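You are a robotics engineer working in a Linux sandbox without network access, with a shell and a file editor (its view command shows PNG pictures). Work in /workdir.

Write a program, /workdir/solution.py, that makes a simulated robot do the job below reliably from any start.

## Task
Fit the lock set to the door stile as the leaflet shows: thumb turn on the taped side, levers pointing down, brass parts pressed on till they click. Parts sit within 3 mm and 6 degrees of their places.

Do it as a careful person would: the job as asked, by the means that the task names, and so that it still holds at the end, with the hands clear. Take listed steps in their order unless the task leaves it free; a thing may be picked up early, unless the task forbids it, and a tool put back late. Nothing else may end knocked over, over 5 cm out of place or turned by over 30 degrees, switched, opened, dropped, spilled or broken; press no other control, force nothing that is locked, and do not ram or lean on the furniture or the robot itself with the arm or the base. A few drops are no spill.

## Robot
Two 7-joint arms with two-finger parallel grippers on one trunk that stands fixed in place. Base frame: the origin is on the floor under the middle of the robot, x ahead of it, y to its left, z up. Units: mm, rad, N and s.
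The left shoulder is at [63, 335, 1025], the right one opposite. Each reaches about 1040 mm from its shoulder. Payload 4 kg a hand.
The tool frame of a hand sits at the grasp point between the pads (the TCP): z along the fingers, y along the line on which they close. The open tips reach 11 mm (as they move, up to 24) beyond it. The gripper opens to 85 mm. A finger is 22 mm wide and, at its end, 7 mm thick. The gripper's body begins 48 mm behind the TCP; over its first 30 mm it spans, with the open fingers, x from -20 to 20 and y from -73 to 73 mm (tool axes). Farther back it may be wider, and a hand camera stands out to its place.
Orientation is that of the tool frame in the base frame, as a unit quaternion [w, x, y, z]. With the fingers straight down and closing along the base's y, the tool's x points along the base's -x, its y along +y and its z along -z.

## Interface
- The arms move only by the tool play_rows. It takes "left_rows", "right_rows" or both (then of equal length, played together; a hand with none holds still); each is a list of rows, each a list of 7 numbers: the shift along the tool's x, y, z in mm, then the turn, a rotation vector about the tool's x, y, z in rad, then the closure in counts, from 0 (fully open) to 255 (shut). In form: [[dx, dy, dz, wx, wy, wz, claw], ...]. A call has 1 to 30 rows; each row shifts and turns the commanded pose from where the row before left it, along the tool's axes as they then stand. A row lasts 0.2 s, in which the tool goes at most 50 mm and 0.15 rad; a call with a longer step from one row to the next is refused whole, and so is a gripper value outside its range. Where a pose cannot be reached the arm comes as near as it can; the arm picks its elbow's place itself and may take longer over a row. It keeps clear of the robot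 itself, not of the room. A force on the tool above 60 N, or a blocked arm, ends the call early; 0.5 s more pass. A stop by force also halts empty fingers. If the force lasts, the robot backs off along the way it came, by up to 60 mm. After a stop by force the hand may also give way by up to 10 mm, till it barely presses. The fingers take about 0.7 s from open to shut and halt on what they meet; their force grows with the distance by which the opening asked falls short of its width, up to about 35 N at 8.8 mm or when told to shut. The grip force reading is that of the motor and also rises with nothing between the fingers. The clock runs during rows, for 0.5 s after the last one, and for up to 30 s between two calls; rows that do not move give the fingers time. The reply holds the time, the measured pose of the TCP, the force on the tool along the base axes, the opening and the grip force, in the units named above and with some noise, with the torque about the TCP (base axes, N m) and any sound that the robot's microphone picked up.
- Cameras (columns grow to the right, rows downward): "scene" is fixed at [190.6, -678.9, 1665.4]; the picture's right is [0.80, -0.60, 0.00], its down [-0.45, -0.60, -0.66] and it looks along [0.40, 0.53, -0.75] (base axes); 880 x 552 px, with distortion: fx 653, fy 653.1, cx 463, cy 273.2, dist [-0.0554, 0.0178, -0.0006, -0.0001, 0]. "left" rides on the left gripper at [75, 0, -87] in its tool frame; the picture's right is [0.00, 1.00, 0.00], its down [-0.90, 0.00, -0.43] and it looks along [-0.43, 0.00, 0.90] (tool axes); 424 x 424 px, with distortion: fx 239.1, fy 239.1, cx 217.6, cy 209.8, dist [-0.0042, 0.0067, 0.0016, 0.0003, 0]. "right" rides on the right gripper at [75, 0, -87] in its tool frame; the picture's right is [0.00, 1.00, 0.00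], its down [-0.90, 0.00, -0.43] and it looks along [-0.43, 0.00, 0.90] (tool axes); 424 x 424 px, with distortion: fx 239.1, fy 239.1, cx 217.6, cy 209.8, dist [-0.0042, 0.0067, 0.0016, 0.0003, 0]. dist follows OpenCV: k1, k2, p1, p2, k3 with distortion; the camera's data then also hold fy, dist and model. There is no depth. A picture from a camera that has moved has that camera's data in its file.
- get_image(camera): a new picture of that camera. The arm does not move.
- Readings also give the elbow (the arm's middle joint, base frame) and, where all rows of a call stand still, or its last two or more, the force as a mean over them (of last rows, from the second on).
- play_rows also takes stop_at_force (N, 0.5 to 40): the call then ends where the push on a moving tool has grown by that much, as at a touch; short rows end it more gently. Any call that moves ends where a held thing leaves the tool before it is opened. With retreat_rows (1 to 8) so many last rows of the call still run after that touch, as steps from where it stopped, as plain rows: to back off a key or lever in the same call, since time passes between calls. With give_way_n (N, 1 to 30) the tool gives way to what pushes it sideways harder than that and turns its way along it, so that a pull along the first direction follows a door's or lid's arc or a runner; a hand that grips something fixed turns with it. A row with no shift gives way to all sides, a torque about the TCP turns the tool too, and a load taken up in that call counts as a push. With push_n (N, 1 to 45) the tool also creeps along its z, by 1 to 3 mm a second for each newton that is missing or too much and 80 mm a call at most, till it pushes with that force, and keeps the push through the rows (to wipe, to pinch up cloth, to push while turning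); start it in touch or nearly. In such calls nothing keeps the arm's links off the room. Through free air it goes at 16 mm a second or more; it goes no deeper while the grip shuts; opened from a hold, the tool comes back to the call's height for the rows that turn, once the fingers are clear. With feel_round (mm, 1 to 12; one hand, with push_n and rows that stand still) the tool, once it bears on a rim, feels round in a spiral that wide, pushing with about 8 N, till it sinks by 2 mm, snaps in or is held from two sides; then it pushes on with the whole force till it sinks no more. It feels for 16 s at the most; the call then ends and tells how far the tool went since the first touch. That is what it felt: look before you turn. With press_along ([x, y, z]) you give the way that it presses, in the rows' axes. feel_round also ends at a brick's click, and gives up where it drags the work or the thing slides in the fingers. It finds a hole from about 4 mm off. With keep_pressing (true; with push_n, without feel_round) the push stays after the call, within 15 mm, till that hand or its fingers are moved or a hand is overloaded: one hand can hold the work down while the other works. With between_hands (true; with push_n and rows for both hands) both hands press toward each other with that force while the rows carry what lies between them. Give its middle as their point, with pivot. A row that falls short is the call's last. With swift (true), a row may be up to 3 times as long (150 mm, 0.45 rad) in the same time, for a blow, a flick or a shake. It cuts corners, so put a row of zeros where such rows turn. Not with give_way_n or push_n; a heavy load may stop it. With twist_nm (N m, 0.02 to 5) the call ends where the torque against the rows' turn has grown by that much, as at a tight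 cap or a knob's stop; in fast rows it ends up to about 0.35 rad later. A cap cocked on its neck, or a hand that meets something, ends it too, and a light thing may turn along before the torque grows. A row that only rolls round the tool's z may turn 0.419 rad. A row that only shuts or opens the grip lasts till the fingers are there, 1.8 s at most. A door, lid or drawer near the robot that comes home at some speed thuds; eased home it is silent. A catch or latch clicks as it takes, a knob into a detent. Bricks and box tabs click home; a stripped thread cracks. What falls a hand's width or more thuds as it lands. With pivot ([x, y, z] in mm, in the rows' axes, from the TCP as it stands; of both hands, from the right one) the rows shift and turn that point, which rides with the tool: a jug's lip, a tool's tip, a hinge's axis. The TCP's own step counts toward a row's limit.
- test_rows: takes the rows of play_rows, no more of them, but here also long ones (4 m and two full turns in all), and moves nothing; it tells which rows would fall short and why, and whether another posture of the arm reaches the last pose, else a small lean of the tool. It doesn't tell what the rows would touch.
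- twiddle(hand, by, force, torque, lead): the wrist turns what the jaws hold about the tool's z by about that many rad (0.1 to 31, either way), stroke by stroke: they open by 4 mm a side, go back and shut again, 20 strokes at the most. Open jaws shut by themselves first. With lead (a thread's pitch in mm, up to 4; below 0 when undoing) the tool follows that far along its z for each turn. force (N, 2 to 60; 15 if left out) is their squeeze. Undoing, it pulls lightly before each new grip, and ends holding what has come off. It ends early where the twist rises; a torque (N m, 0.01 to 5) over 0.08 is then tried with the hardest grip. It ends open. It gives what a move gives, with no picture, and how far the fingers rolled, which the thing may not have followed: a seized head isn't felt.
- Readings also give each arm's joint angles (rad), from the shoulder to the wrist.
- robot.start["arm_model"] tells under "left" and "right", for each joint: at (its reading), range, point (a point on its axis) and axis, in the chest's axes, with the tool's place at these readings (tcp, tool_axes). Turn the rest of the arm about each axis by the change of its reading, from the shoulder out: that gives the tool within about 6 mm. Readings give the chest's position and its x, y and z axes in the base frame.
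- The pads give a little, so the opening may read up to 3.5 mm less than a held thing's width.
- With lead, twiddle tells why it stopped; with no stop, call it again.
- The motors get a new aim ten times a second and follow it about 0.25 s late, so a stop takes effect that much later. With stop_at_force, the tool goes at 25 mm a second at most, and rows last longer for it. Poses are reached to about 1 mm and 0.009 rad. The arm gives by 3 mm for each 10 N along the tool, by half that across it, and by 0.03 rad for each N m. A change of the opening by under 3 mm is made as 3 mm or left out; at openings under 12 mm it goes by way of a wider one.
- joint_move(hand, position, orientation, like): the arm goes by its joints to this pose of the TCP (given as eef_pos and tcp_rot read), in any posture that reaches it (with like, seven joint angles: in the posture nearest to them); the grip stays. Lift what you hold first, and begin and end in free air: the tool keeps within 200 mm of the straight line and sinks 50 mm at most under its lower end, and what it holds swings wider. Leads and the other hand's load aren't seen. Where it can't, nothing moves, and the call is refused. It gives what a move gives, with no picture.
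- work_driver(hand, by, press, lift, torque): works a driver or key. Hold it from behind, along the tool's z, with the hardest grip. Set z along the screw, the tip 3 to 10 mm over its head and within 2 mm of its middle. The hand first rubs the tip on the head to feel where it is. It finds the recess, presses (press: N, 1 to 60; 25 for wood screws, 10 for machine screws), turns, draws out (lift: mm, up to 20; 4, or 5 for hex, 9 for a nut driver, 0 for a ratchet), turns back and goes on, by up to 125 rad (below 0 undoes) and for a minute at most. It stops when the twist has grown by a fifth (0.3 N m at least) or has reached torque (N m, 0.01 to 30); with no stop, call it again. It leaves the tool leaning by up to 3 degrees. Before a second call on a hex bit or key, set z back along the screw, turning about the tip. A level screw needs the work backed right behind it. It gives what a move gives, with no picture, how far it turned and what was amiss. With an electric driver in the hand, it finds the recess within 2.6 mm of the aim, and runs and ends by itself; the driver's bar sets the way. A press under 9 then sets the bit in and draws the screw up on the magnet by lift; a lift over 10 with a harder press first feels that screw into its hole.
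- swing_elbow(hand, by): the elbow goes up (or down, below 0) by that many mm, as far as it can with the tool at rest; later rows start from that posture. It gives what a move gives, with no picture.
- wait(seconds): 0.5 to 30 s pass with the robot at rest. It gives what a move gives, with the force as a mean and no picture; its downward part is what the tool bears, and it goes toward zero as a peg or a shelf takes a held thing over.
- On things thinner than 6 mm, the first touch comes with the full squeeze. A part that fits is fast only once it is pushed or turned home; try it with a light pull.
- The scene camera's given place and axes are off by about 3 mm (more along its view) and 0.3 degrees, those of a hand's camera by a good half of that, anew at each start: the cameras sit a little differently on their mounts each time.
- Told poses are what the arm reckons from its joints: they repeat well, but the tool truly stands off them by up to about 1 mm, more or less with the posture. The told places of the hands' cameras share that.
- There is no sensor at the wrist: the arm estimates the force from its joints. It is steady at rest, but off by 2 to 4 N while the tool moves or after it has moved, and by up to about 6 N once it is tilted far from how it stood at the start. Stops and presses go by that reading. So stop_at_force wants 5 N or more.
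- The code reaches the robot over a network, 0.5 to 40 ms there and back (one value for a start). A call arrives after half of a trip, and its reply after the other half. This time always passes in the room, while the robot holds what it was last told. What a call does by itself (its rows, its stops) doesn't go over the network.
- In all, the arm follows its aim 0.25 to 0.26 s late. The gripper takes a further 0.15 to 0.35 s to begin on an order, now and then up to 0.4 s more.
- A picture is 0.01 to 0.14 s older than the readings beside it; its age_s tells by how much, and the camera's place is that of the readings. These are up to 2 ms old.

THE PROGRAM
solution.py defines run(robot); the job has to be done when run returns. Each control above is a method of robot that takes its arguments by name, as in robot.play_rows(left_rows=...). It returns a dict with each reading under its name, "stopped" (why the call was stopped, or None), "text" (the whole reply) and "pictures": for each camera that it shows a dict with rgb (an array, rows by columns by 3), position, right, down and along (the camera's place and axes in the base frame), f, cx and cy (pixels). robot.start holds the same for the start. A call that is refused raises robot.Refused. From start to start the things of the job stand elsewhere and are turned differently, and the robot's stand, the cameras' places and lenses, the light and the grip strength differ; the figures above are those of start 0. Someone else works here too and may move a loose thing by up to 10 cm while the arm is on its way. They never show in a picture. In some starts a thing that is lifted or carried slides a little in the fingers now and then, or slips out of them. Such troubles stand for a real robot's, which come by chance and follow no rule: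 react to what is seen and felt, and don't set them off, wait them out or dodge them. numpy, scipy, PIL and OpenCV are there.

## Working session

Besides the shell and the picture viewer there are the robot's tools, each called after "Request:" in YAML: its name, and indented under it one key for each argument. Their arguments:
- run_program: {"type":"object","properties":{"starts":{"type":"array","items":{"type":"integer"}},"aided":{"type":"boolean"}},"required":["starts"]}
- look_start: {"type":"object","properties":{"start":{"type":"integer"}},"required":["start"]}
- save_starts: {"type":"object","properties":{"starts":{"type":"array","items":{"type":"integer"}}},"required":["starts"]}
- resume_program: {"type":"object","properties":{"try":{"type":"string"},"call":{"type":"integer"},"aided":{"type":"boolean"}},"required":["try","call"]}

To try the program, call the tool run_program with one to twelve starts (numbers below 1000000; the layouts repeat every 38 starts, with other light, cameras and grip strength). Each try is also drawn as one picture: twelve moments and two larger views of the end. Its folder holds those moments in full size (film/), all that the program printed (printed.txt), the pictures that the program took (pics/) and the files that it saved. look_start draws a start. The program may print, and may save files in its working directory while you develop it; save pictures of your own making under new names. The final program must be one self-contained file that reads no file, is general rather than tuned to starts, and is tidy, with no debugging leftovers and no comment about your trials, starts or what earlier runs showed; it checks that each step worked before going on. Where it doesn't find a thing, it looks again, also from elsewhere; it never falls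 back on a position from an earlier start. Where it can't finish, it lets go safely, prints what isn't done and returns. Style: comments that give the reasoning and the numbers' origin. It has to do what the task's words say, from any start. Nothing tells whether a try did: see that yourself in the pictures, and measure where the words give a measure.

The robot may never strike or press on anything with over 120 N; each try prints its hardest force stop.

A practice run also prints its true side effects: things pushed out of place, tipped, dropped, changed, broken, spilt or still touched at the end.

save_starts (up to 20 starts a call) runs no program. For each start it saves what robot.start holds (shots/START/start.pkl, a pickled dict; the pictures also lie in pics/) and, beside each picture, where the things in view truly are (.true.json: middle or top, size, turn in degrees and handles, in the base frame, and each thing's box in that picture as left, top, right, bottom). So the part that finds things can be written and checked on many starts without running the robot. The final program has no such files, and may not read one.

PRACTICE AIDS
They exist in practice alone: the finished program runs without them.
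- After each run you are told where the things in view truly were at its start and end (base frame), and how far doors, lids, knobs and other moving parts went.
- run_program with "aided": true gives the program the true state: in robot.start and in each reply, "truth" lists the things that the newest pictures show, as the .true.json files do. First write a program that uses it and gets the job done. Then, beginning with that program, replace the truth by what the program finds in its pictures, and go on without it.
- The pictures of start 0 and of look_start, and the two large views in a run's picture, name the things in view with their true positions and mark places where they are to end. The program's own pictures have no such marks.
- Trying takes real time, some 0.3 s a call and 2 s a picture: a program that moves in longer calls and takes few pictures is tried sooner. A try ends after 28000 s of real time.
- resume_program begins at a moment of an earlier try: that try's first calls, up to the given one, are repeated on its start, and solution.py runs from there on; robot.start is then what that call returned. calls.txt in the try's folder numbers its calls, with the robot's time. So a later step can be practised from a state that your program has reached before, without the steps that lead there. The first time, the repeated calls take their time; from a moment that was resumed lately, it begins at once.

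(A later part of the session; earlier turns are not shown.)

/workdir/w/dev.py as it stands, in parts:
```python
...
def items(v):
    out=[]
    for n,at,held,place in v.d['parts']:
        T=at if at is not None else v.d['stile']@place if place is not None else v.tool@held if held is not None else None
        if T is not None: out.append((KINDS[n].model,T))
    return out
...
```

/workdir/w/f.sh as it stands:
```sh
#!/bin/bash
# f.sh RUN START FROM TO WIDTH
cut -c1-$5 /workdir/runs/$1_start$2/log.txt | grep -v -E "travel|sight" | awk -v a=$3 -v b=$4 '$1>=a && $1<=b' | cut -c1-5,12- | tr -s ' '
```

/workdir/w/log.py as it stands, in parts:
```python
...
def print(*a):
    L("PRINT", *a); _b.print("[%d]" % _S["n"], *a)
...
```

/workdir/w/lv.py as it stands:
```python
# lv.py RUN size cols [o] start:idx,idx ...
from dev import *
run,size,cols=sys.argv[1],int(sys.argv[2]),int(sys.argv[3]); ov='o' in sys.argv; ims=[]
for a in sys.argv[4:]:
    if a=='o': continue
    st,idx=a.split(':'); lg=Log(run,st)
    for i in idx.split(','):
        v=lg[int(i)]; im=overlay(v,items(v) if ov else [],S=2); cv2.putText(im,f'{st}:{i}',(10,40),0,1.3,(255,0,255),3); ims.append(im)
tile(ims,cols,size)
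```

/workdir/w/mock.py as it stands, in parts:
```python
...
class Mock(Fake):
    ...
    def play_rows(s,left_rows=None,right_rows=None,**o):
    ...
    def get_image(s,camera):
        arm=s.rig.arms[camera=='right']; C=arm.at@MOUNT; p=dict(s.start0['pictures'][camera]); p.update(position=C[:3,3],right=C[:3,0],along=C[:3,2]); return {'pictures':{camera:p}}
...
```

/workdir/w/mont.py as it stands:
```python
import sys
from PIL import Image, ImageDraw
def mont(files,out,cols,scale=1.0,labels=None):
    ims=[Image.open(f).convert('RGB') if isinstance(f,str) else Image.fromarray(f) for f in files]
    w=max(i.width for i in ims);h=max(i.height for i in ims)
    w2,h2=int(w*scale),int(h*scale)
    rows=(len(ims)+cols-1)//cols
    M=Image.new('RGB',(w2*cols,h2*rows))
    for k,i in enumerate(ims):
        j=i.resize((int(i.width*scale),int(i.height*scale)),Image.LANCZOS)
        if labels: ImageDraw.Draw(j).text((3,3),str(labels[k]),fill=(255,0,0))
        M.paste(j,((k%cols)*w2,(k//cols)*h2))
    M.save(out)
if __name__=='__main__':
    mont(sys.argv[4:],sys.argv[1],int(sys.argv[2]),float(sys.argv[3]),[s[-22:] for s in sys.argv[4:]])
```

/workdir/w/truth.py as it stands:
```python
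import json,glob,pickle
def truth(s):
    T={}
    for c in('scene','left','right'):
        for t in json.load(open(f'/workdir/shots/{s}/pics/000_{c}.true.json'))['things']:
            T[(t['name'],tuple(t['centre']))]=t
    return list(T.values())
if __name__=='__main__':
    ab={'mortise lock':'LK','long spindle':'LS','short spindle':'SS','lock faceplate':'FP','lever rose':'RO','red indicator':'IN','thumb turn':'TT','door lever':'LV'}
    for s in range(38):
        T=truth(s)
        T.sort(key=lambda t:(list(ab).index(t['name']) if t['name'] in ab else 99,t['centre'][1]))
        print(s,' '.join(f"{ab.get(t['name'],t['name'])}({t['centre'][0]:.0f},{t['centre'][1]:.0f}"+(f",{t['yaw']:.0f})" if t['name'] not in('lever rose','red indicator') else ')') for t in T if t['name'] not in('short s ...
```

```bash
cd /workdir; w/f.sh 032 534 920 1004 200 | tail -42; w/f.sh 032 534 1175 1183 200; w/f.sh 032 534 1335 1343 200
```

```text
 925 stands_out pic120 lost [0.13, 0.13] ([581.0, -111.0, 818.0], 179.0, 90)
 925 find [580.7 -16.9 863.8]
 930 find -> (array([639.7, 91.5]), 0, [([581.0, -111.0, 818.0], 179.0, 90), ([640.0, 91.0, 749.0], -97.0, 90)])
 930 pick 
 930 pick -> 5.8 right #7 z[-0. 0. -1.]
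 935 refresh -> ('pic122', (array([640.2, 92.2, 739.7]), 83), [([581.0, -111.0, 818.0], 179.0, 90), ([640.0, 91.0, 749.0], -97.0, 90)])
 939 refresh -> ('pic123', (array([640.4, 92. , 739.5]), 83), [([581.0, -111.0, 818.0], 179.0, 90), ([640.0, 91.0, 749.0], -97.0, 90)])
 941 creep -> False right at [619.3 79.3 764.8] F[ 1.4 -2.7 -2.3] w30.8
 944 grasp -> width 18.8 F[0.9 1.5 0.4] off [0. 0. 0.2] [ 0. -0.2 0. ]
 946 pick -> right w19 #7
 946 hand_over 
 950 held_pose pic124 w18.8 off [-2.2 0.7 -1.8] [ 0.1 -0.4 -0.2] [0.81, 0.81] err [1.5 0. 0.2] tilt 47/47
 953 creep -> False left at [ 555.7 81.6 1058. ] F[0.3 0.1 0.2] w31.2
 956 grasp -> width 18.8 F[ 0.2 -1.1 0.3] off [-0. 0. 0.] [ 0. -0.1 0. ]
 959 insert left w19 #3
 972 held_pose pic127 w18.8 off [-0.3 -0.1 0. ] [ 0. -0.3 0. ] [0.65, 0.64] err [ 2. 0.8 -0.1] tilt 90/90
 977 held_pose pic129 w18.8 off [-0. -0.2 0.1] [ 0. -0.4 0. ] [0.69, 0.69] err [ 1.2 0.1 -0.2] tilt 90/90
 987 tare -> [-1.2 -2.8 0.2] [-0.5 0.1 28.6] [ 0.4 -0. -0.3] F[0. 0. 0.] w18.8 [('l', -54.0), ('s', -49.0)]
 988 creep -> False [-0.4 0.4 3.5] [ 0.4 -0. -0.3] F[-1.1 1.1 -0.4] w18.8 [('l', -54.0), ('s', -49.0)]
 988 centre_spindle [-0.4 0.4 3.5] [ 0.4 -0. -0.3] F[-1.1 1.1 -0.4] w18.8 [('l', -54.0), ('s', -49.0)]
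 997 centre_spindle -> [-0.6 0.6 1.4] [-0.8 -0.2 0.1] F[-0.2 -4.3 2.6] w18.8 [('l', -49.0), ('s', -49.0)]
 998 # left play_rows snap stopped in row 9 (left hand): the force on the tool changed by as much as was asked; the commanded pose now lies on the row's line, as far along as the tool got
 998 push -> 24 [-1. -0.1 -0.1] [-0.9 -0.1 0.1] F[-0.3 -1.2 2. ] w18.8 [('l', -49.0), ('s', -49.0)]
 999 # left play_rows pop None
1000 do ======== indicator cpu 106
1000 secure 
1180 centre_spindle -> [-0.4 0.4 2.4] [-1.1 0. 0.2] F[ 0.5 -5.2 0.1] w19.2 [('l', -51.0), ('s', -49.0)]
1181 # left play_rows snap stopped in row 9 (left hand): the force on the tool changed by as much as was asked; the commanded pose now lies on the row's line, as far along as the tool got
1181 push -> 24 [-0.4 -0.1 -0.4] [-1. -0.2 -0.1] F[ 0.6 -2.3 -0. ] w18.8 [('l', -52.0), ('s', -49.0)]
1182 # left play_rows pop None
1183 do ======== indicator cpu 132
1183 secure 
1340 centre_spindle -> [-1. 1.4 1.7] [-0.9 0.3 0.2] F[ 0.7 -7.2 2.9] w18.8 [('l', -50.0), ('s', -49.0)]
1341 # left play_rows snap stopped in row 9 (left hand): the force on the tool changed by as much as was asked; the commanded pose now lies on the row's line, as far along as the tool got
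1341 push -> 24 [-1.2 1. 0. ] [-0.3 0.1 0.4] F[ 0.2 -2.9 2.6] w18.8 [('l', -51.0), ('s', -49.0)]
1342 # left play_rows pop None
1343 do ======== indicator cpu 147
1343 secure 
```

```bash
cd /workdir/w; python lv.py 032_start534 424 4 534:107,108,109,110,111,112,117,120 2>&1 | tail -2; python lv.py 032 424 4 534:107,108,109,110,111,112,117,120 2>&1 | tail -2
```

```text
                                                            ~~~~^^^^^^^^^^^^^^^^^^^^^^^^^
FileNotFoundError: [Errno 2] No such file or directory: '/workdir/runs/032_start534_start534/views.pkl'
```

View /workdir/w/m.png

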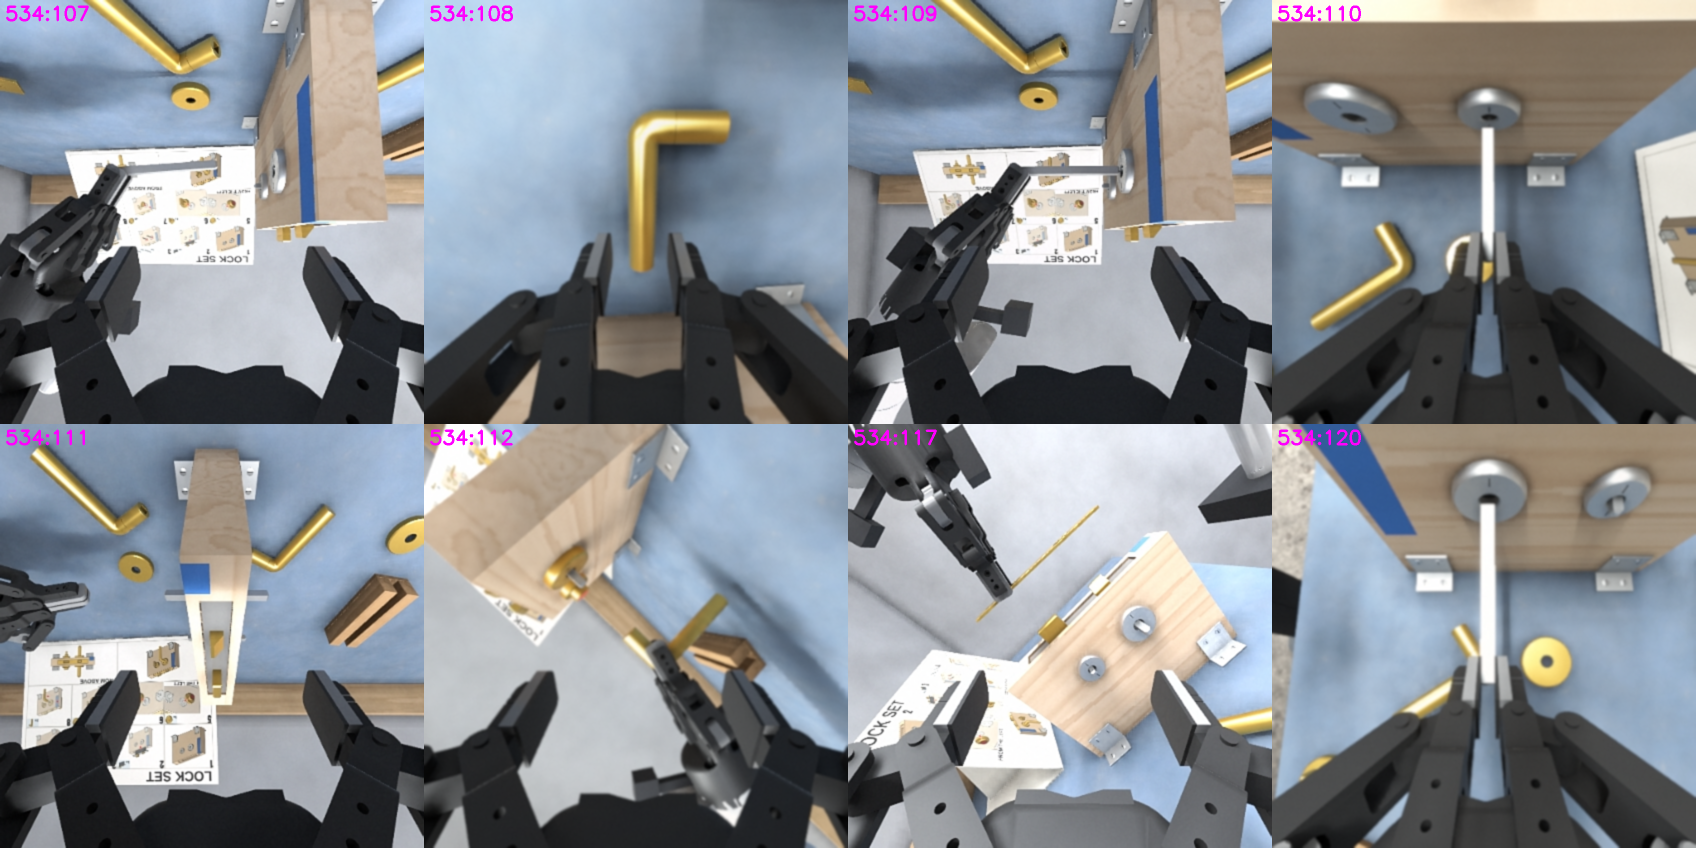

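```bash
cd /workdir/w; grep -n -A22 "^class Log" dev.py; ls ../runs/032_start534/pics | wc -l; ls ../runs/032_start534/pics | head -8;  ls ../runs/032_start534/pics | tail -5
```

```text
95:class Log:
96-    """views of a logged run: Log('019',1)[6] -> View with .d (logged state)"""
97-    def __init__(s,run,st):
98-        s.dir=f'/workdir/runs/{run}_start{st}'; s.d=pickle.load(open(s.dir+'/views.pkl','rb'))
99-        fs={h:sorted(glob.glob(f'{s.dir}/pics/*_{h}.png')) for h in('left','right')}
100-        for d in s.d: d['file']=fs[d['arm']].pop(0) if fs[d['arm']] else None
101-    def __len__(s): return len(s.d)
102-    def __getitem__(s,i):
103-        d=s.d[i]; v=View(loadpic(d['file']),d['frame'],[(hand_shape(d['width']),d['tool'])]); v.d=d; v.tool=d['tool']; return v
104-def items(v):
105-    out=[]
106-    for n,at,held,place in v.d['parts']:
107-        T=at if at is not None else v.d['stile']@place if place is not None else v.tool@held if held is not None else None
108-        if T is not None: out.append((KINDS[n].model,T))
109-    return out
110-def tile(ims,cols,size=None):
111-    if size: ims=[cv2.resize(i,(size,size),interpolation=cv2.INTER_AREA) for i in ims]
112-    h=max(i.shape[0] for i in ims); w=max(i.shape[1] for i in ims)
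113-    ims=[np.pad(i,((0,h-i.shape[0]),(0,w-i.shape[1]),(0,0))) for i in ims]
114-    while len(ims)%cols: ims.append(ims[0]*0)
115-    save(np.vstack([np.hstack(ims[i:i+cols]) for i in range(0,len(ims),cols)]))
422
000_left.json
000_left.png
000_right.json
000_right.png
000_scene.json
000_scene.png
004_left.json
004_left.png
990_left.png
995_right.json
995_right.png
999_right.json
999_right.png
```

```bash
cd /workdir/w; sed -i "s|fs={h:sorted(glob.glob(f'{s.dir}/pics/\*_{h}.png')) for|fs={h:sorted(glob.glob(f'{s.dir}/pics/*_{h}.png'),key=lambda f:int(f.split('/')[-1].split('_')[0])) for|" dev.py; python lv.py 032 424 4 534:107,108,109,110,111,112,117,120 2>&1 | tail -2
```

```text
(no output)
```

View /workdir/w/m.png

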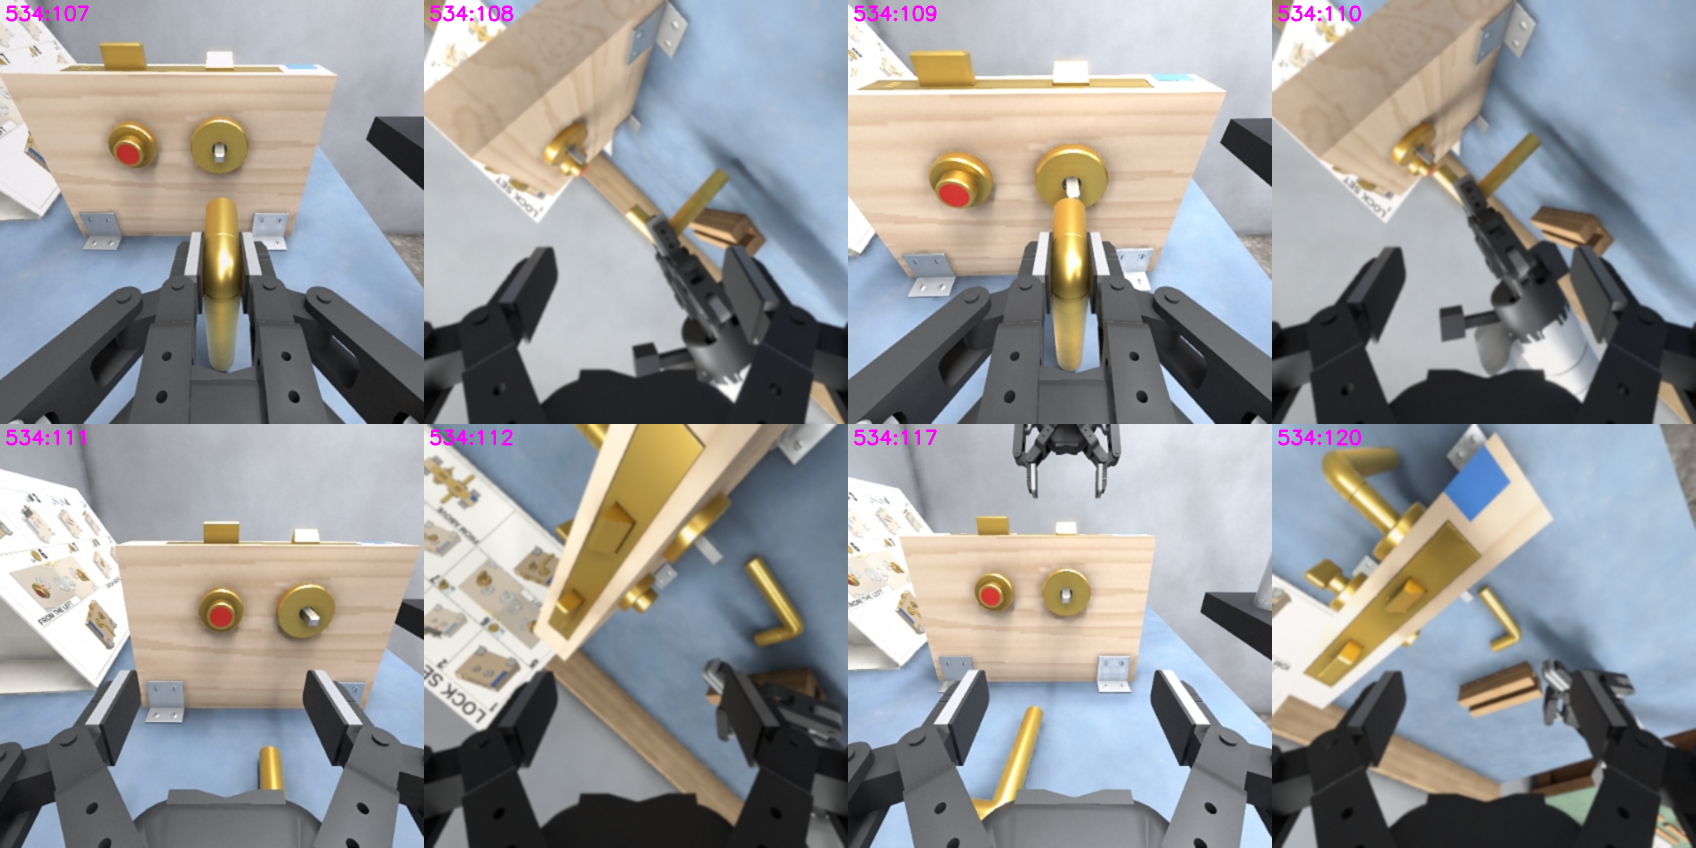

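```bash
cd /workdir; grep "find ->" runs/032_start534/log.txt | cut -c1-200 | tr -s ' '; echo; w/f.sh 032 526 590 760 170 | grep -v -E "refresh|pick"
```

```text
 84 150 find -> (array([ 450. , -399.8]), 0, [([449.0, -400.0, 763.0], -112.0, 0)])
 106 179 find -> (array([ 451.3, -398.4]), 0, [([450.0, -398.0, 763.0], -111.0, 0)])
 762 1168 find -> (array([ 517. , -185.3]), 1, [([581.0, -111.0, 818.0], 179.0, 90), ([514.0, -183.0, 749.0], -150.0, 90)])
 930 1430 find -> (array([639.7, 91.5]), 0, [([581.0, -111.0, 818.0], 179.0, 90), ([640.0, 91.0, 749.0], -97.0, 90)])
1088 1712 find -> (array([632., 78.]), 0, [([581.0, -111.0, 818.0], 179.0, 90), ([633.0, 77.0, 749.0], -109.0, 90)])
1111 1763 find -> (array([627.1, 73.1]), 0, [([581.0, -111.0, 818.0], 179.0, 90), ([628.0, 73.0, 749.0], -111.0, 90)])
1274 2057 find -> (array([532.9, 91.1]), 1, [([581.0, -111.0, 818.0], 179.0, 90), ([533.0, 91.0, 749.0], -93.0, 90)])
1427 2309 find -> (array([630.7, 80.6]), 0, [([581.0, -111.0, 818.0], 179.0, 90), ([632.0, 80.0, 749.0], -93.0, 90)])
1586 2579 find -> (array([631.2, 89.1]), 0, [([581.0, -111.0, 818.0], 179.0, 90), ([632.0, 89.0, 749.0], -96.0, 90)])

 595 tare -> [-1.4 -1.8 0.4] right at [581.9 -46.9 864.9] F[0. 0. 0.] w0.0
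 596 creep -> False right at [582.4 -29.7 864.8] F[ 1.2 -0.9 0.3] w0.0
 607 tare -> [ 0.2 -1.2 -3.3] [ 0.1 -0.3 27.1] [-0. -0.1 -0.1] F[0. 0. 0.] w18.8 [('l', 49.0)]
 608 creep -> True [ 0.2 -0.1 14.6] [-0.3 -0.1 -0.1] F[ 1.2 -0.1 2.2] w18.8 [('l', 47.0)]
 609 creep -> True [ 0. 0.1 12.5] [-0.3 -0.1 -0.1] F[ 0.7 -0.1 2.1] w18.8 [('l', 45.0)]
 610 creep -> True [ 0.4 0.2 10.3] [-0.2 -0.2 -0.1] F[1. 0.4 1.8] w18.8 [('l', 43.0)]
 611 creep -> True [ 0.2 -0. 8. ] [-0.3 -0.1 -0.1] F[ 0.2 -0. 1.6] w18.8 [('l', 40.0)]
 612 creep -> True [0.2 0.5 6. ] [-0. -0.1 -0.1] F[0.8 0.2 1.7] w18.8 [('l', 38.0)]
 613 creep -> True [ 0.1 -0.5 4.1] [0. 0.2 0.1] F[0.7 0.3 1.8] w18.8 [('l', 36.0)]
 614 creep -> True [-0.3 -0.3 2.3] [0. 0.2 0.1] F[0.9 1.1 1.4] w18.8 [('l', 34.0)]
 615 push -> 24 [ 0.4 0.3 -1.9] [0.4 0.1 0.1] F[ 2.9 -8.2 23.5] w18.8 [('l', 31.0)]
 616 # left play_rows snap None
 616 push -> 38 [ -0.1 -0.1 -19.8] [0.7 0.6 0.2] F[ 3.9 -12.6 33.5] w18.8 [('l', 31.0)]
 617 creep -> True right at [584.5 -47.1 865.7] F[ 0.2 0.4 -0.2] w0.0
 619 secure 
 623 stands_out pic84 1.5 [0.7, 0.54] ([580.0, 111.0, 818.0], -180.0, 90)
 623 do ======== right lever cpu 67
 634 creep -> False left at [567.5 273.6 764.6] F[-0.4 -0.4 3.4] w31.4
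 637 grasp -> width 18.8 F[-0.5 -1.3 0.3] off [-0.1 0. -0.5] [0. 0.1 0. ]
 639 hand_over 
 645 held_pose pic87 w18.8 off [ 0.5 -1.7 -1.5] [-0.1 0.3 -0.3] [0.8, 0.79] err [ 0.4 1.6 -0.4] tilt 63/63
 648 creep -> False right at [ 450.3 -79.5 1087.2] F[-0.1 0. -1.1] w30.7
 651 grasp -> width 18.8 F[-1.4 -1.8 -0.7] off [0.1 0. 0.7] [0. 0. 0.]
 654 insert right w19 #3
 667 held_pose pic90 w18.8 off [ 0.4 -0. -0.1] [-0. -0. 0.] [0.79, 0.79] err [-0.5 0.5 -1.2] tilt 90/90
 672 held_pose pic92 w18.8 off [ 0.7 -0. -0. ] [0. 0.2 0. ] [0.83, 0.84] err [-0.7 -0.1 -0.8] tilt 90/90
 682 tare -> [-0.5 -2.2 -0.3] [-0.1 0.3 27.9] [ 0.2 -0.2 -0.1] F[0. 0. 0.] w18.8 [('l', 37.0)]
 683 creep -> False [-0.3 -0.1 3. ] [ 0.2 -0.2 -0.1] F[1.4 0. 0.9] w18.8 [('l', 43.0)]
 683 centre_spindle [-0.3 -0.1 3. ] [ 0.2 -0.2 -0.1] F[1.4 0. 0.9] w18.8 [('l', 43.0)]
 696 centre_spindle -> [-0.1 0.9 8.5] [-0.4 -0.3 0.1] F[ 1.8 -1.9 5.3] w19.1 [('l', 37.0)]
 697 # right play_rows snap None
 697 push -> 24 [-0.3 -0.3 -0.8] [ 0. -0.1 0.4] F[ 3.2 -1.2 16.6] w19.1 [('l', 46.0)]
 699 # right play_rows pop None
 699 do ======== indicator cpu 76
 699 secure 
 715 tare -> [ 0.2 0.3 -4.1] left at [657.6 130.6 865.4] F[0. 0. 0.] w0.0
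 716 creep -> False left at [657.7 118.6 865.4] F[-1.8 5.3 1.8] w0.0
 717 push -> 24 left at [657.6 118.7 865.7] F[-1.1 2.3 2.4] w0.0
 718 push -> 38 left at [657.7 118.1 865.7] F[-14.3 34.1 6.9] w0.0
 719 secure 
 724 stands_out pic94 0.0 [0.64, 0.64] ([659.0, 83.0, 863.0], 180.0, 90)
 724 do ======== thumb turn cpu 79
 724 secure 
 734 tare -> [-2.4 -1.4 0.1] right at [658.5 -43.8 864. ] F[0. 0. 0.] w0.0
 735 creep -> False right at [658.1 -32.7 864.5] F[-2.4 -7.5 0.9] w0.0
 736 push -> 24 right at [658. -32.8 864.6] F[-0.4 -2.3 0.6] w0.0
 737 push -> 38 right at [658.8 -33. 865. ] F[-0.6 -4.5 1.8] w0.0
 738 secure 
 741 stands_out pic96 0.5 [0.63, 0.63] ([659.0, 9.0, 863.0], 2.0, 90)
 741 do ======== right lever cpu 80
 741 secure 
 750 tare -> [-1.1 -1.4 -0.9] right at [580.6 -76.3 859.1] F[0. 0. 0.] w0.0
 751 creep -> False right at [580.7 -63.4 860. ] F[ 0.3 -3.8 2.9] w0.0
 752 # right play_rows snap None
 752 push -> 24 right at [581.4 -58.5 860.7] F[ -6.6 -23.4 8.6] w0.0
 753 # right play_rows pop None
 753 do ======== indicator cpu 80
 753 secure 
 760 tare -> [ 0.1 -0.2 -3.3] left at [658.3 131.3 865.3] F[0. 0. 0.] w0.0
```

```bash
cd /workdir; python - <<'E'
import pickle
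for s in range(524,536):
    P=pickle.load(open(f'runs/032_start{s}/views.pkl','rb'))
    last={}
    for p in P:
        for q in (p['truth'] or []):
            if isinstance(q,dict): last[q['name']+('' if 'lever' not in q['name'] else 'LR'[int(q['centre'][1]<P[-1]['stile'][1,3])])]=(q['centre'],q['yaw'],q['tilt'])
    print(s,P[-1]['stile'][:2,3].round(1),{k:v for k,v in last.items() if k in('mortise lock','lock case','long spindle','door leverL','door leverR') or 'lock' in k})
print(P[-1]['truth'][0])
E
```

```text
524 [570.3 -51.2] {'mortise lock': ([570.0, -50.0, 887.0], -90.0, 0), 'long spindle': ([531.0, -48.0, 863.0], 90.0, 0), 'lock faceplate': ([570.0, -50.0, 919.0], -90.0, 0), 'door leverL': ([531.0, 11.0, 818.0], -177.0, 90), 'door leverR': ([531.0, -110.0, 818.0], 1.0, 90), 'lock holder': ([589.0, 365.0, 760.0], -128.0, 0)}
525 [572.3  98. ] {'mortise lock': ([570.0, 100.0, 887.0], -90.0, 0), 'long spindle': ([531.0, 99.0, 863.0], 90.0, 0), 'lock faceplate': ([570.0, 100.0, 919.0], -90.0, 0), 'door leverL': ([530.0, 161.0, 818.0], -180.0, 90), 'door leverR': ([532.0, 39.0, 818.0], 1.0, 90), 'lock holder': ([542.0, 406.0, 760.0], -82.0, 0)}
526 [620.6  51.2] {'mortise lock': ([620.0, 50.0, 887.0], -90.0, 0), 'long spindle': ([581.0, 49.0, 863.0], 90.0, 1), 'lock faceplate': ([620.0, 50.0, 919.0], -90.0, 0), 'door leverL': ([580.0, 111.0, 818.0], -180.0, 90), 'door leverR': ([580.0, -13.0, 815.0], 90.0, 95), 'lock holder': ([683.0, 411.0, 760.0], -69.0, 0)}
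527 [ 621.4 -100.7] {'mortise lock': ([620.0, -100.0, 887.0], -90.0, 0), 'long spindle': ([581.0, -99.0, 863.0], 90.0, 0), 'lock faceplate': ([620.0, -100.0, 919.0], -90.0, 0), 'door leverL': ([581.0, -39.0, 818.0], -178.0, 90), 'door leverR': ([582.0, -160.0, 818.0], 0.0, 90), 'lock holder': ([678.0, 201.0, 760.0], -68.0, 0)}
528 [571.2   1.6] {'mortise lock': ([570.0, 0.0, 887.0], -90.0, 0), 'long spindle': ([531.0, 2.0, 863.0], 90.0, 0), 'lock faceplate': ([570.0, 0.0, 919.0], -90.0, 0), 'door leverL': ([531.0, 61.0, 818.0], -176.0, 90), 'door leverR': ([532.0, -61.0, 818.0], 1.0, 90), 'lock holder': ([640.0, 435.0, 760.0], -79.0, 0)}
529 [ 621.1 -100. ] {'mortise lock': ([620.0, -99.0, 887.0], -90.0, 0), 'long spindle': ([581.0, -98.0, 863.0], 90.0, 180), 'lock faceplate': ([620.0, -99.0, 919.0], -90.0, 0), 'door leverL': ([581.0, -39.0, 818.0], -174.0, 90), 'door leverR': ([582.0, -160.0, 818.0], 0.0, 90), 'lock holder': ([478.0, 301.0, 760.0], -115.0, 0)}
530 [620.7  97.5] {'mortise lock': ([620.0, 100.0, 887.0], -90.0, 0), 'long spindle': ([581.0, 101.0, 863.0], 90.0, 0), 'lock faceplate': ([620.0, 100.0, 919.0], -90.0, 0), 'door leverL': ([581.0, 161.0, 818.0], -179.0, 90), 'door leverR': ([582.0, 39.0, 818.0], 1.0, 90), 'lock holder': ([592.0, 442.0, 760.0], -79.0, 0)}
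531 [619.7 -97.6] {'mortise lock': ([620.0, -100.0, 887.0], -90.0, 0), 'long spindle': ([581.0, -101.0, 863.0], -90.0, 0), 'lock faceplate': ([620.0, -100.0, 919.0], -90.0, 0), 'door leverL': ([500.0, 126.0, 749.0], 165.0, 90), 'door leverR': ([641.0, -305.0, 749.0], 145.0, 90), 'lock holder': ([714.0, 246.0, 760.0], -74.0, 0)}
532 [668.7 -99.7] {'mortise lock': ([670.0, -100.0, 887.0], -90.0, 0), 'long spindle': ([631.0, -102.0, 863.0], 90.0, 0), 'lock faceplate': ([670.0, -100.0, 919.0], -90.0, 0), 'door leverL': ([631.0, -39.0, 818.0], -179.0, 90), 'door leverR': ([631.0, -161.0, 818.0], 174.0, 90), 'lock holder': ([538.0, 296.0, 760.0], -54.0, 0)}
533 [671.6  54.9] {'mortise lock': ([670.0, 50.0, 887.0], -90.0, 0), 'long spindle': ([631.0, 50.0, 863.0], -90.0, 0), 'lock faceplate': ([670.0, 50.0, 919.0], -90.0, 0), 'door leverL': ([651.0, 198.0, 749.0], -143.0, 90), 'door leverR': ([534.0, -115.0, 749.0], -173.0, 90), 'lock holder': ([760.0, 331.0, 760.0], -72.0, 0)}
534 [619.7 -48.9] {'mortise lock': ([620.0, -50.0, 887.0], -90.0, 0), 'long spindle': ([581.0, -54.0, 863.0], 90.0, 0), 'lock faceplate': ([620.0, -50.0, 919.0], -90.0, 0), 'door leverL': ([583.0, 39.0, 819.0], 62.0, 89), 'door leverR': ([581.0, -111.0, 818.0], 179.0, 90), 'lock holder': ([733.0, 217.0, 760.0], -101.0, 0)}
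535 [ 521.5 -298.6] {'mortise lock': ([520.0, -299.0, 887.0], -90.0, 0), 'long spindle': ([481.0, -301.0, 863.0], 90.0, 0), 'lock faceplate': ([520.0, -299.0, 919.0], -90.0, 0), 'door leverL': ([482.0, -239.0, 818.0], 0.0, 90), 'door leverR': ([481.0, -360.0, 818.0], 179.0, 90), 'lock holder': ([607.0, 121.0, 760.0], -53.0, 0)}
{'name': 'mortise lock', 'centre': [520.0, -299.0, 887.0], 'size': [24.0, 180.0, 102.0], 'yaw': -90.0, 'tilt': 0, 'foot_top_z': [836.0, 938.0]}
```

```bash
cd /workdir; cp solution.py w/solution_keep.py; cat > solution.py <<'E'
import numpy as np
from scipy.spatial.transform import Rotation as Rot
HAND="left"
def run(robot):
    side = 1 if HAND == "left" else -1
    S = {"r": robot.start}
    def p(): return np.array(S["r"][HAND + "_eef_pos"])
    def R():
        w, x, y, z = S["r"][HAND + "_tcp_rot"]; return Rot.from_quat([x, y, z, w]).as_matrix()
    def move(tag, d=(0, 0, 0), n=1, claw=255):
        row = np.r_[np.array(d, float) @ R() / n, 0,0,0, claw].tolist()
        S["r"] = r = robot.play_rows(**{HAND + "_rows": [row] * n})
        t = [(q["name"][:6], q["centre"], q["tilt"]) for q in r.get("truth") or [] if isinstance(q, dict) and ("door" in q["name"] or "long" in q["name"])]
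        print(tag, r["time"], p(), r[HAND+"_ft_force"], r[HAND+"_wrist_torque"], r[HAND+"_gripper_width"], r.get("heard"), r["stopped"], t)
    robot.get_image(camera="scene")
    for i in range(3): move("rest", n=3)
    move("open", claw=163)
    robot.get_image(camera="scene"); robot.get_image(camera=HAND)
    for i in range(2): move("rest", n=3, claw=163)
    for i in range(5): move("back", (0, side*8, 0), n=3, claw=163); robot.get_image(camera=HAND)
E
```

```text
(no output)
```

Request:
resume_program:
  try: "032_start534"
  call: 840
  aided: true

```text
start 534: the program ran to its end; ended at 1287 s after 19 calls; force stops 0; side effects: none; picture: runs/033_start534/film.png
truly, at the start (base frame, mm): mortise lock middle [733.0, 217.0, 799.0], turned -101.0 degrees; long spindle middle [504.0, -424.0, 764.0], turned -112.0 degrees; short spindle middle [448.0, -401.0, 763.0], turned -112.0 degrees; lock faceplate middle [559.0, -446.0, 761.0], turned -22.0 degrees; lever rose middle [586.0, 210.0, 745.0], turned 59.0 degrees; lever rose middle [640.0, -174.0, 745.0], turned -175.0 degrees; red indicator middle [474.0, 366.0, 750.0], turned -160.0 degrees; thumb turn middle [420.0, -286.0, 758.0], turned -97.0 degrees; door lever middle [586.0, 44.0, 749.0], turned 150.0 degrees; door lever middle [526.0, -187.0, 749.0], turned -147.0 degrees
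truly, at the end (base frame, mm): mortise lock middle [620.0, -50.0, 887.0], turned -90.0 degrees; long spindle middle [581.0, -51.0, 863.0], turned 90.0 degrees; lock faceplate middle [620.0, -50.0, 919.0], turned -90.0 degrees; lever rose middle [581.0, -23.0, 863.0], turned 180.0 degrees; lever rose middle [581.0, -77.0, 863.0], turned -180.0 degrees; red indicator middle [659.0, -17.0, 863.0], turned -180.0 degrees; thumb turn middle [659.0, -91.0, 863.0], turned 15.0 degrees; door lever middle [581.0, -111.0, 818.0], turned 179.0 degrees; door lever middle [637.0, 92.0, 749.0], turned -93.0 degrees; lock holder middle [733.0, 217.0, 760.0], turned -101.0 degrees
rest 1276.0 [581.8  27.5 861.1] [-4.0, -0.4, 1.3] [0.59, -0.07, 0.36] 18.8 None None [('long s', [581.0, -51.0, 863.0], 0), ('door l', [581.0, -111.0, 818.0], 90), ('door l', [582.0, 11.0, 818.0], 90)]
rest 1277.1 [581.8  27.5 861.1] [-3.8, -0.6, 1.5] [0.62, -0.07, 0.33] 18.8 None None [('long s', [581.0, -51.0, 863.0], 0), ('door l', [581.0, -111.0, 818.0], 90), ('door l', [582.0, 11.0, 818.0], 90)]
rest 1278.2 [581.8  27.5 861.1] [-3.8, -0.6, 1.3] [0.6, -0.06, 0.31] 18.8 None None [('long s', [581.0, -51.0, 863.0], 0), ('door l', [581.0, -111.0, 818.0], 90), ('door l', [582.0, 11.0, 818.0], 90)]
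open 1279.5 [583.1  27.6 861.5] [-0.9, -2.6, -0.4] [0.3, -0.05, 0.19] 30.4 pop None [('long s', [581.0, -51.0, 863.0], 0), ('door l', [581.0, -111.0, 818.0], 90), ('door l', [632.0, 93.0, 752.0], 93)]
rest 1280.7 [583.   27.6 861.4] [-1.1, -2.7, -0.4] [0.3, -0.05, 0.22] 30.4 None None [('long s', [581.0, -51.0, 863.0], 0), ('door l', [581.0, -111.0, 818.0], 90), ('door l', [637.0, 92.0, 749.0], 90)]
rest 1281.8 [583.1  27.6 861.4] [-1.1, -2.7, -0.4] [0.3, -0.05, 0.22] 30.4 None None [('long s', [581.0, -51.0, 863.0], 0), ('door l', [581.0, -111.0, 818.0], 90), ('door l', [637.0, 92.0, 749.0], 90)]
back 1282.9 [582.9  36.  861.4] [-0.9, -3.1, 0.8] [0.44, 0.08, 0.15] 30.4 None None [('long s', [581.0, -51.0, 863.0], 0), ('door l', [581.0, -111.0, 818.0], 90), ('door l', [637.0, 92.0, 749.0], 90)]
back 1284.0 [582.8  43.9 861.6] [-0.9, -3.0, -0.8] [0.19, -0.17, 0.24] 30.4 None None [('long s', [581.0, -51.0, 863.0], 0), ('door l', [581.0, -111.0, 818.0], 90), ('door l', [637.0, 92.0, 749.0], 90)]
back 1285.2 [583.3  52.6 861.3] [0.1, -2.9, -0.4] [0.23, -0.01, 0.09] 30.4 None None [('long s', [581.0, -51.0, 863.0], 0), ('door l', [581.0, -111.0, 818.0], 90), ('door l', [637.0, 92.0, 749.0], 90)]
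back 1286.3 [583.1  60.3 861.5] [-0.5, -3.2, -0.7] [0.28, -0.06, 0.19] 30.4 None None [('long s', [581.0, -51.0, 863.0], 0), ('door l', [581.0, -111.0, 818.0], 90), ('door l', [637.0, 92.0, 749.0], 90)]
back 1287.4 [583.5  68.4 861.4] [-0.9, -2.5, -1.2] [0.1, -0.07, 0.24] 30.4 None None [('long s', [581.0, -51.0, 863.0], 0), ('door l', [581.0, -111.0, 818.0], 90), ('door l', [637.0, 92.0, 749.0], 90)]
```

```bash
cd /workdir; cat > w/xh.py <<'E'
import numpy as np
from scipy.spatial.transform import Rotation as Rot
class H:
    def __init__(s, robot, hand): s.robot, s.hand, s.r, s.side, s.claw = robot, hand, robot.start, 1 if hand == "left" else -1, 255
    def p(s): return np.array(s.r[s.hand + "_eef_pos"])
    def R(s):
        w, x, y, z = s.r[s.hand + "_tcp_rot"]; return Rot.from_quat([x, y, z, w]).as_matrix()
    def move(s, tag, d=(0, 0, 0), w=(0,0,0), n=1, claw=None, rest=0, **o):
        if claw is not None: s.claw = claw
        row = np.r_[np.array(d, float) @ s.R() / n, np.array(w, float) @ s.R() / n, s.claw].tolist()
        s.r = r = s.robot.play_rows(**{s.hand + "_rows": [row] * n + [[0]*6+[s.claw]]*rest}, **o)
        t = [q["centre"] for q in r.get("truth") or [] if isinstance(q, dict) and ("door" in q["name"] or "long" in q["name"])]
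        if tag: print(tag, s.p(), r[s.hand+"_ft_force"], r[s.hand+"_wrist_torque"], r[s.hand+"_gripper_width"], r.get("heard") or "", (r["stopped"] or "")[:20], " ".join("%d,%d,%d" % tuple(c) for c in t))
        return r.get("heard") or ""
E
cat w/xh.py > solution.py; cat >> solution.py <<'E'
def run(robot):
    h = H(robot, "left"); robot.get_image(camera="scene")
    h.move("rest", n=3)
    for i in range(14):
        if "pop" in str(h.move("pull", (0, 1, 0), rest=2)): break
    h.move("rest", n=3)
    for i in range(16):
        if "snap" in str(h.move("push", (0, -1.5, 0), rest=2)): break
    h.move("rest", n=3)
    h.move("open", claw=163)
    h.move("rest", n=3)
E
```

```text
(no output)
```

Request:
resume_program:
  try: "032_start534"
  call: 840
  aided: true

```text
start 534: the program ran to its end; ended at 1311 s after 33 calls; force stops 0; side effects: none; picture: runs/034_start534/film.png
truly, at the start (base frame, mm): mortise lock middle [733.0, 217.0, 799.0], turned -101.0 degrees; long spindle middle [504.0, -424.0, 764.0], turned -112.0 degrees; short spindle middle [448.0, -401.0, 763.0], turned -112.0 degrees; lock faceplate middle [559.0, -446.0, 761.0], turned -22.0 degrees; lever rose middle [586.0, 210.0, 745.0], turned 59.0 degrees; lever rose middle [640.0, -174.0, 745.0], turned -175.0 degrees; red indicator middle [474.0, 366.0, 750.0], turned -160.0 degrees; thumb turn middle [420.0, -286.0, 758.0], turned -97.0 degrees; door lever middle [586.0, 44.0, 749.0], turned 150.0 degrees; door lever middle [526.0, -187.0, 749.0], turned -147.0 degrees
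truly, at the end (base frame, mm): mortise lock middle [620.0, -50.0, 887.0], turned -90.0 degrees; long spindle middle [581.0, -54.0, 863.0], turned 90.0 degrees; lock faceplate middle [620.0, -50.0, 919.0], turned -90.0 degrees; lever rose middle [581.0, -23.0, 863.0], turned 180.0 degrees; lever rose middle [581.0, -77.0, 863.0], turned -180.0 degrees; red indicator middle [659.0, -17.0, 863.0], turned -180.0 degrees; thumb turn middle [659.0, -91.0, 863.0], turned 15.0 degrees; door lever middle [581.0, -111.0, 818.0], turned 179.0 degrees; door lever middle [644.0, 72.0, 749.0], turned -110.0 degrees; lock holder middle [733.0, 217.0, 760.0], turned -101.0 degrees; leaflet middle [928.0, -260.0, 873.0], turned -86.0 degrees
-0.04, 0.34] 18.8   581,-111,818 582,11,818
pull [581.7  27.5 861.1] [-0.2, -11.2, 1.4] [0.64, -0.06, 0.39] 18.8   581,-111,818 582,11,818
pull [581.7  27.5 861.1] [1.2, -14.0, 1.5] [0.68, -0.05, 0.41] 18.8   581,-111,818 582,11,818
pull [581.7  27.5 861.1] [1.1, -15.0, 1.3] [0.64, -0.05, 0.41] 18.8   581,-111,818 582,11,818
pull [581.7  27.5 861.1] [2.3, -17.7, 1.3] [0.66, -0.05, 0.44] 18.8   581,-111,818 582,11,818
pull [581.7  27.5 861.1] [2.2, -18.9, 1.4] [0.68, -0.06, 0.43] 18.8   581,-111,818 582,11,818
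pull [582.5  39.1 861.3] [-0.7, -2.8, -0.4] [0.32, 0.1, 0.0] 18.8 pop  581,-111,818 583,23,818
rest [582.5  39.1 861.2] [-0.6, -2.8, -0.7] [0.27, 0.1, 0.0] 18.8   581,-111,818 583,23,818
push [582.6  38.  861. ] [-0.6, -1.6, -0.8] [0.19, 0.14, -0.12] 18.8   581,-111,818 583,21,817
push [582.9  36.7 860.9] [-0.8, -1.2, -0.3] [0.24, 0.16, -0.18] 18.8   581,-111,818 583,20,817
push [582.9  35.  860.8] [-1.5, -0.6, -0.5] [0.18, 0.21, -0.08] 18.8   581,-111,818 583,18,817
push [582.7  33.4 860.7] [-1.6, -1.0, -0.3] [0.22, 0.23, -0.03] 18.8   581,-111,818 583,17,817
push [582.7  32.3 860.9] [-1.2, -1.4, -0.7] [0.15, 0.21, -0.11] 18.8   581,-111,818 583,16,817
push [582.3  29.3 860.9] [-2.9, -2.2, -0.4] [0.35, 0.08, -0.11] 18.8   581,-111,818 582,13,817
push [582.3  28.7 860.8] [-3.4, -1.3, -0.3] [0.38, 0.08, -0.11] 18.8   581,-111,818 582,12,817
push [582.2  28.5 860.9] [-3.2, 0.5, 0.2] [0.48, 0.06, -0.11] 18.8   581,-111,818 582,12,817
push [582.3  28.4 860.9] [-4.4, 3.4, 0.2] [0.43, 0.08, -0.15] 18.8   581,-111,818 583,12,817
push [582.4  28.4 860.9] [-5.8, 6.0, 0.7] [0.44, 0.07, -0.17] 18.8   581,-111,818 583,12,817
push [582.4  28.4 860.9] [-5.4, 8.4, 1.0] [0.44, 0.08, -0.21] 18.8   581,-111,818 583,12,817
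push [582.5  28.3 860.9] [-6.6, 11.0, 1.2] [0.4, 0.07, -0.23] 18.8   581,-111,818 583,12,817
push [582.6  28.3 860.8] [-8.3, 13.7, 1.5] [0.39, 0.06, -0.22] 18.8   581,-111,818 583,12,817
push [582.5  28.3 860.8] [-8.2, 14.9, 1.6] [0.37, 0.07, -0.24] 18.8   581,-111,818 583,12,817
push [582.6  28.2 860.8] [-9.6, 18.7, 2.0] [0.33, 0.07, -0.31] 18.8   581,-111,818 583,12,817
push [581.6  27.2 861.2] [-11.3, 19.7, 3.1] [0.34, 0.04, -0.17] 18.8 snap  581,-111,818 582,11,818
rest [581.6  27.2 861.2] [-11.2, 19.7, 3.3] [0.37, 0.04, -0.18] 18.8   581,-111,818 582,11,818
open [581.7  26.7 861.3] [-0.9, -3.0, -0.4] [0.26, -0.02, 0.33] 30.4 pop  581,-111,818 624,81,760
rest [581.7  26.7 861.3] [-1.0, -3.3, 0.0] [0.31, -0.02, 0.33] 30.4   581,-111,818 644,72,749
```

```bash
cd /workdir; cat w/xh.py > solution.py; cat >> solution.py <<'E'
def run(robot):
    h = H(robot, "left"); robot.get_image(camera="scene")
    c = lambda w: int(round(255*(1-w/85)))
    h.move("rest", n=3)
    for w in (9, 12.2, 15.4, 18.6, 21.8, 25, 31):
        h.move("open %.1f" % w, claw=c(w)); print(h.r["left_gripper_force"])
    h.move("rest", n=3)
E
```

```text
(no output)
```

Request:
resume_program:
  try: "032_start534"
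  call: 840
  aided: true

```text
start 534: the program ran to its end; ended at 1284 s after 10 calls; force stops 0; side effects: none; picture: runs/035_start534/film.png
truly, at the start (base frame, mm): mortise lock middle [733.0, 217.0, 799.0], turned -101.0 degrees; long spindle middle [504.0, -424.0, 764.0], turned -112.0 degrees; short spindle middle [448.0, -401.0, 763.0], turned -112.0 degrees; lock faceplate middle [559.0, -446.0, 761.0], turned -22.0 degrees; lever rose middle [586.0, 210.0, 745.0], turned 59.0 degrees; lever rose middle [640.0, -174.0, 745.0], turned -175.0 degrees; red indicator middle [474.0, 366.0, 750.0], turned -160.0 degrees; thumb turn middle [420.0, -286.0, 758.0], turned -97.0 degrees; door lever middle [586.0, 44.0, 749.0], turned 150.0 degrees; door lever middle [526.0, -187.0, 749.0], turned -147.0 degrees
truly, at the end (base frame, mm): mortise lock middle [620.0, -50.0, 887.0], turned -90.0 degrees; long spindle middle [581.0, -51.0, 863.0], turned 90.0 degrees; lock faceplate middle [620.0, -50.0, 919.0], turned -90.0 degrees; lever rose middle [581.0, -23.0, 863.0], turned 180.0 degrees; lever rose middle [581.0, -77.0, 863.0], turned -180.0 degrees; red indicator middle [659.0, -17.0, 863.0], turned -180.0 degrees; thumb turn middle [659.0, -91.0, 863.0], turned 15.0 degrees; door lever middle [581.0, -111.0, 818.0], turned 179.0 degrees; door lever middle [660.0, 80.0, 749.0], turned -89.0 degrees; lock holder middle [733.0, 217.0, 760.0], turned -101.0 degrees; leaflet middle [928.0, -260.0, 873.0], turned -86.0 degrees
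rest [581.8  27.5 861.1] [-4.0, -0.4, 1.3] [0.59, -0.07, 0.36] 18.8   581,-111,818 582,11,818
open 9.0 [581.8  27.5 861.1] [-3.8, -0.5, 1.4] [0.61, -0.06, 0.33] 18.8   581,-111,818 582,11,818
32.3
open 12.2 [581.8  27.5 861.1] [-3.9, -0.5, 1.5] [0.62, -0.07, 0.34] 18.8   581,-111,818 582,11,818
32.2
open 15.4 [581.8  27.5 861.1] [-4.0, -0.6, 1.5] [0.58, -0.05, 0.38] 18.8   581,-111,818 582,11,818
19.4
open 18.6 [582.7  28.1 861.3] [-1.3, -1.4, -0.2] [0.38, -0.03, 0.27] 18.4 pop  581,-111,818 660,80,749
0.0
open 21.8 [582.7  28.1 861.3] [-1.6, -1.4, -0.3] [0.37, -0.04, 0.3] 21.2   581,-111,818 660,80,749
0.0
open 25.0 [582.7  28.1 861.3] [-1.7, -1.2, -0.2] [0.37, -0.04, 0.31] 25.2   581,-111,818 660,80,749
0.2
open 31.0 [582.7  28.1 861.3] [-1.6, -1.5, -0.2] [0.38, -0.03, 0.3] 31.2   581,-111,818 660,80,749
0.0
rest [582.7  28.1 861.3] [-1.5, -1.4, -0.3] [0.37, -0.03, 0.29] 31.2   581,-111,818 660,80,749
```

```bash
cd /workdir; cat w/xh.py > solution.py; cat >> solution.py <<'E'
def run(robot):
    h = H(robot, "left"); robot.get_image(camera="scene")
    c = lambda w: int(round(255*(1-w/85)))
    h.move("pull", (0, 14, 0), n=7, rest=2)
    h.move("in", (0, 30.5-h.p()[1], 0), n=6, rest=2)
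    h.move("open", claw=c(31))
    h.move("rest", n=3)
    h.move("back", (0, 50, 0), n=4)
    robot.get_image(camera="left")
    h.move("", claw=255)
    h.move("fwd", (0, -14, -3), n=4, rest=2)
    for i in range(10):
        if "snap" in str(h.move("push", (0, -2, 0), rest=2)): break
    for i in range(8):
        if "pop" in str(h.move("ease", (0, 2, 0), rest=2)): break
    h.move("back", (0, 30, 0), n=4, rest=3)
E
```

```text
(no output)
```

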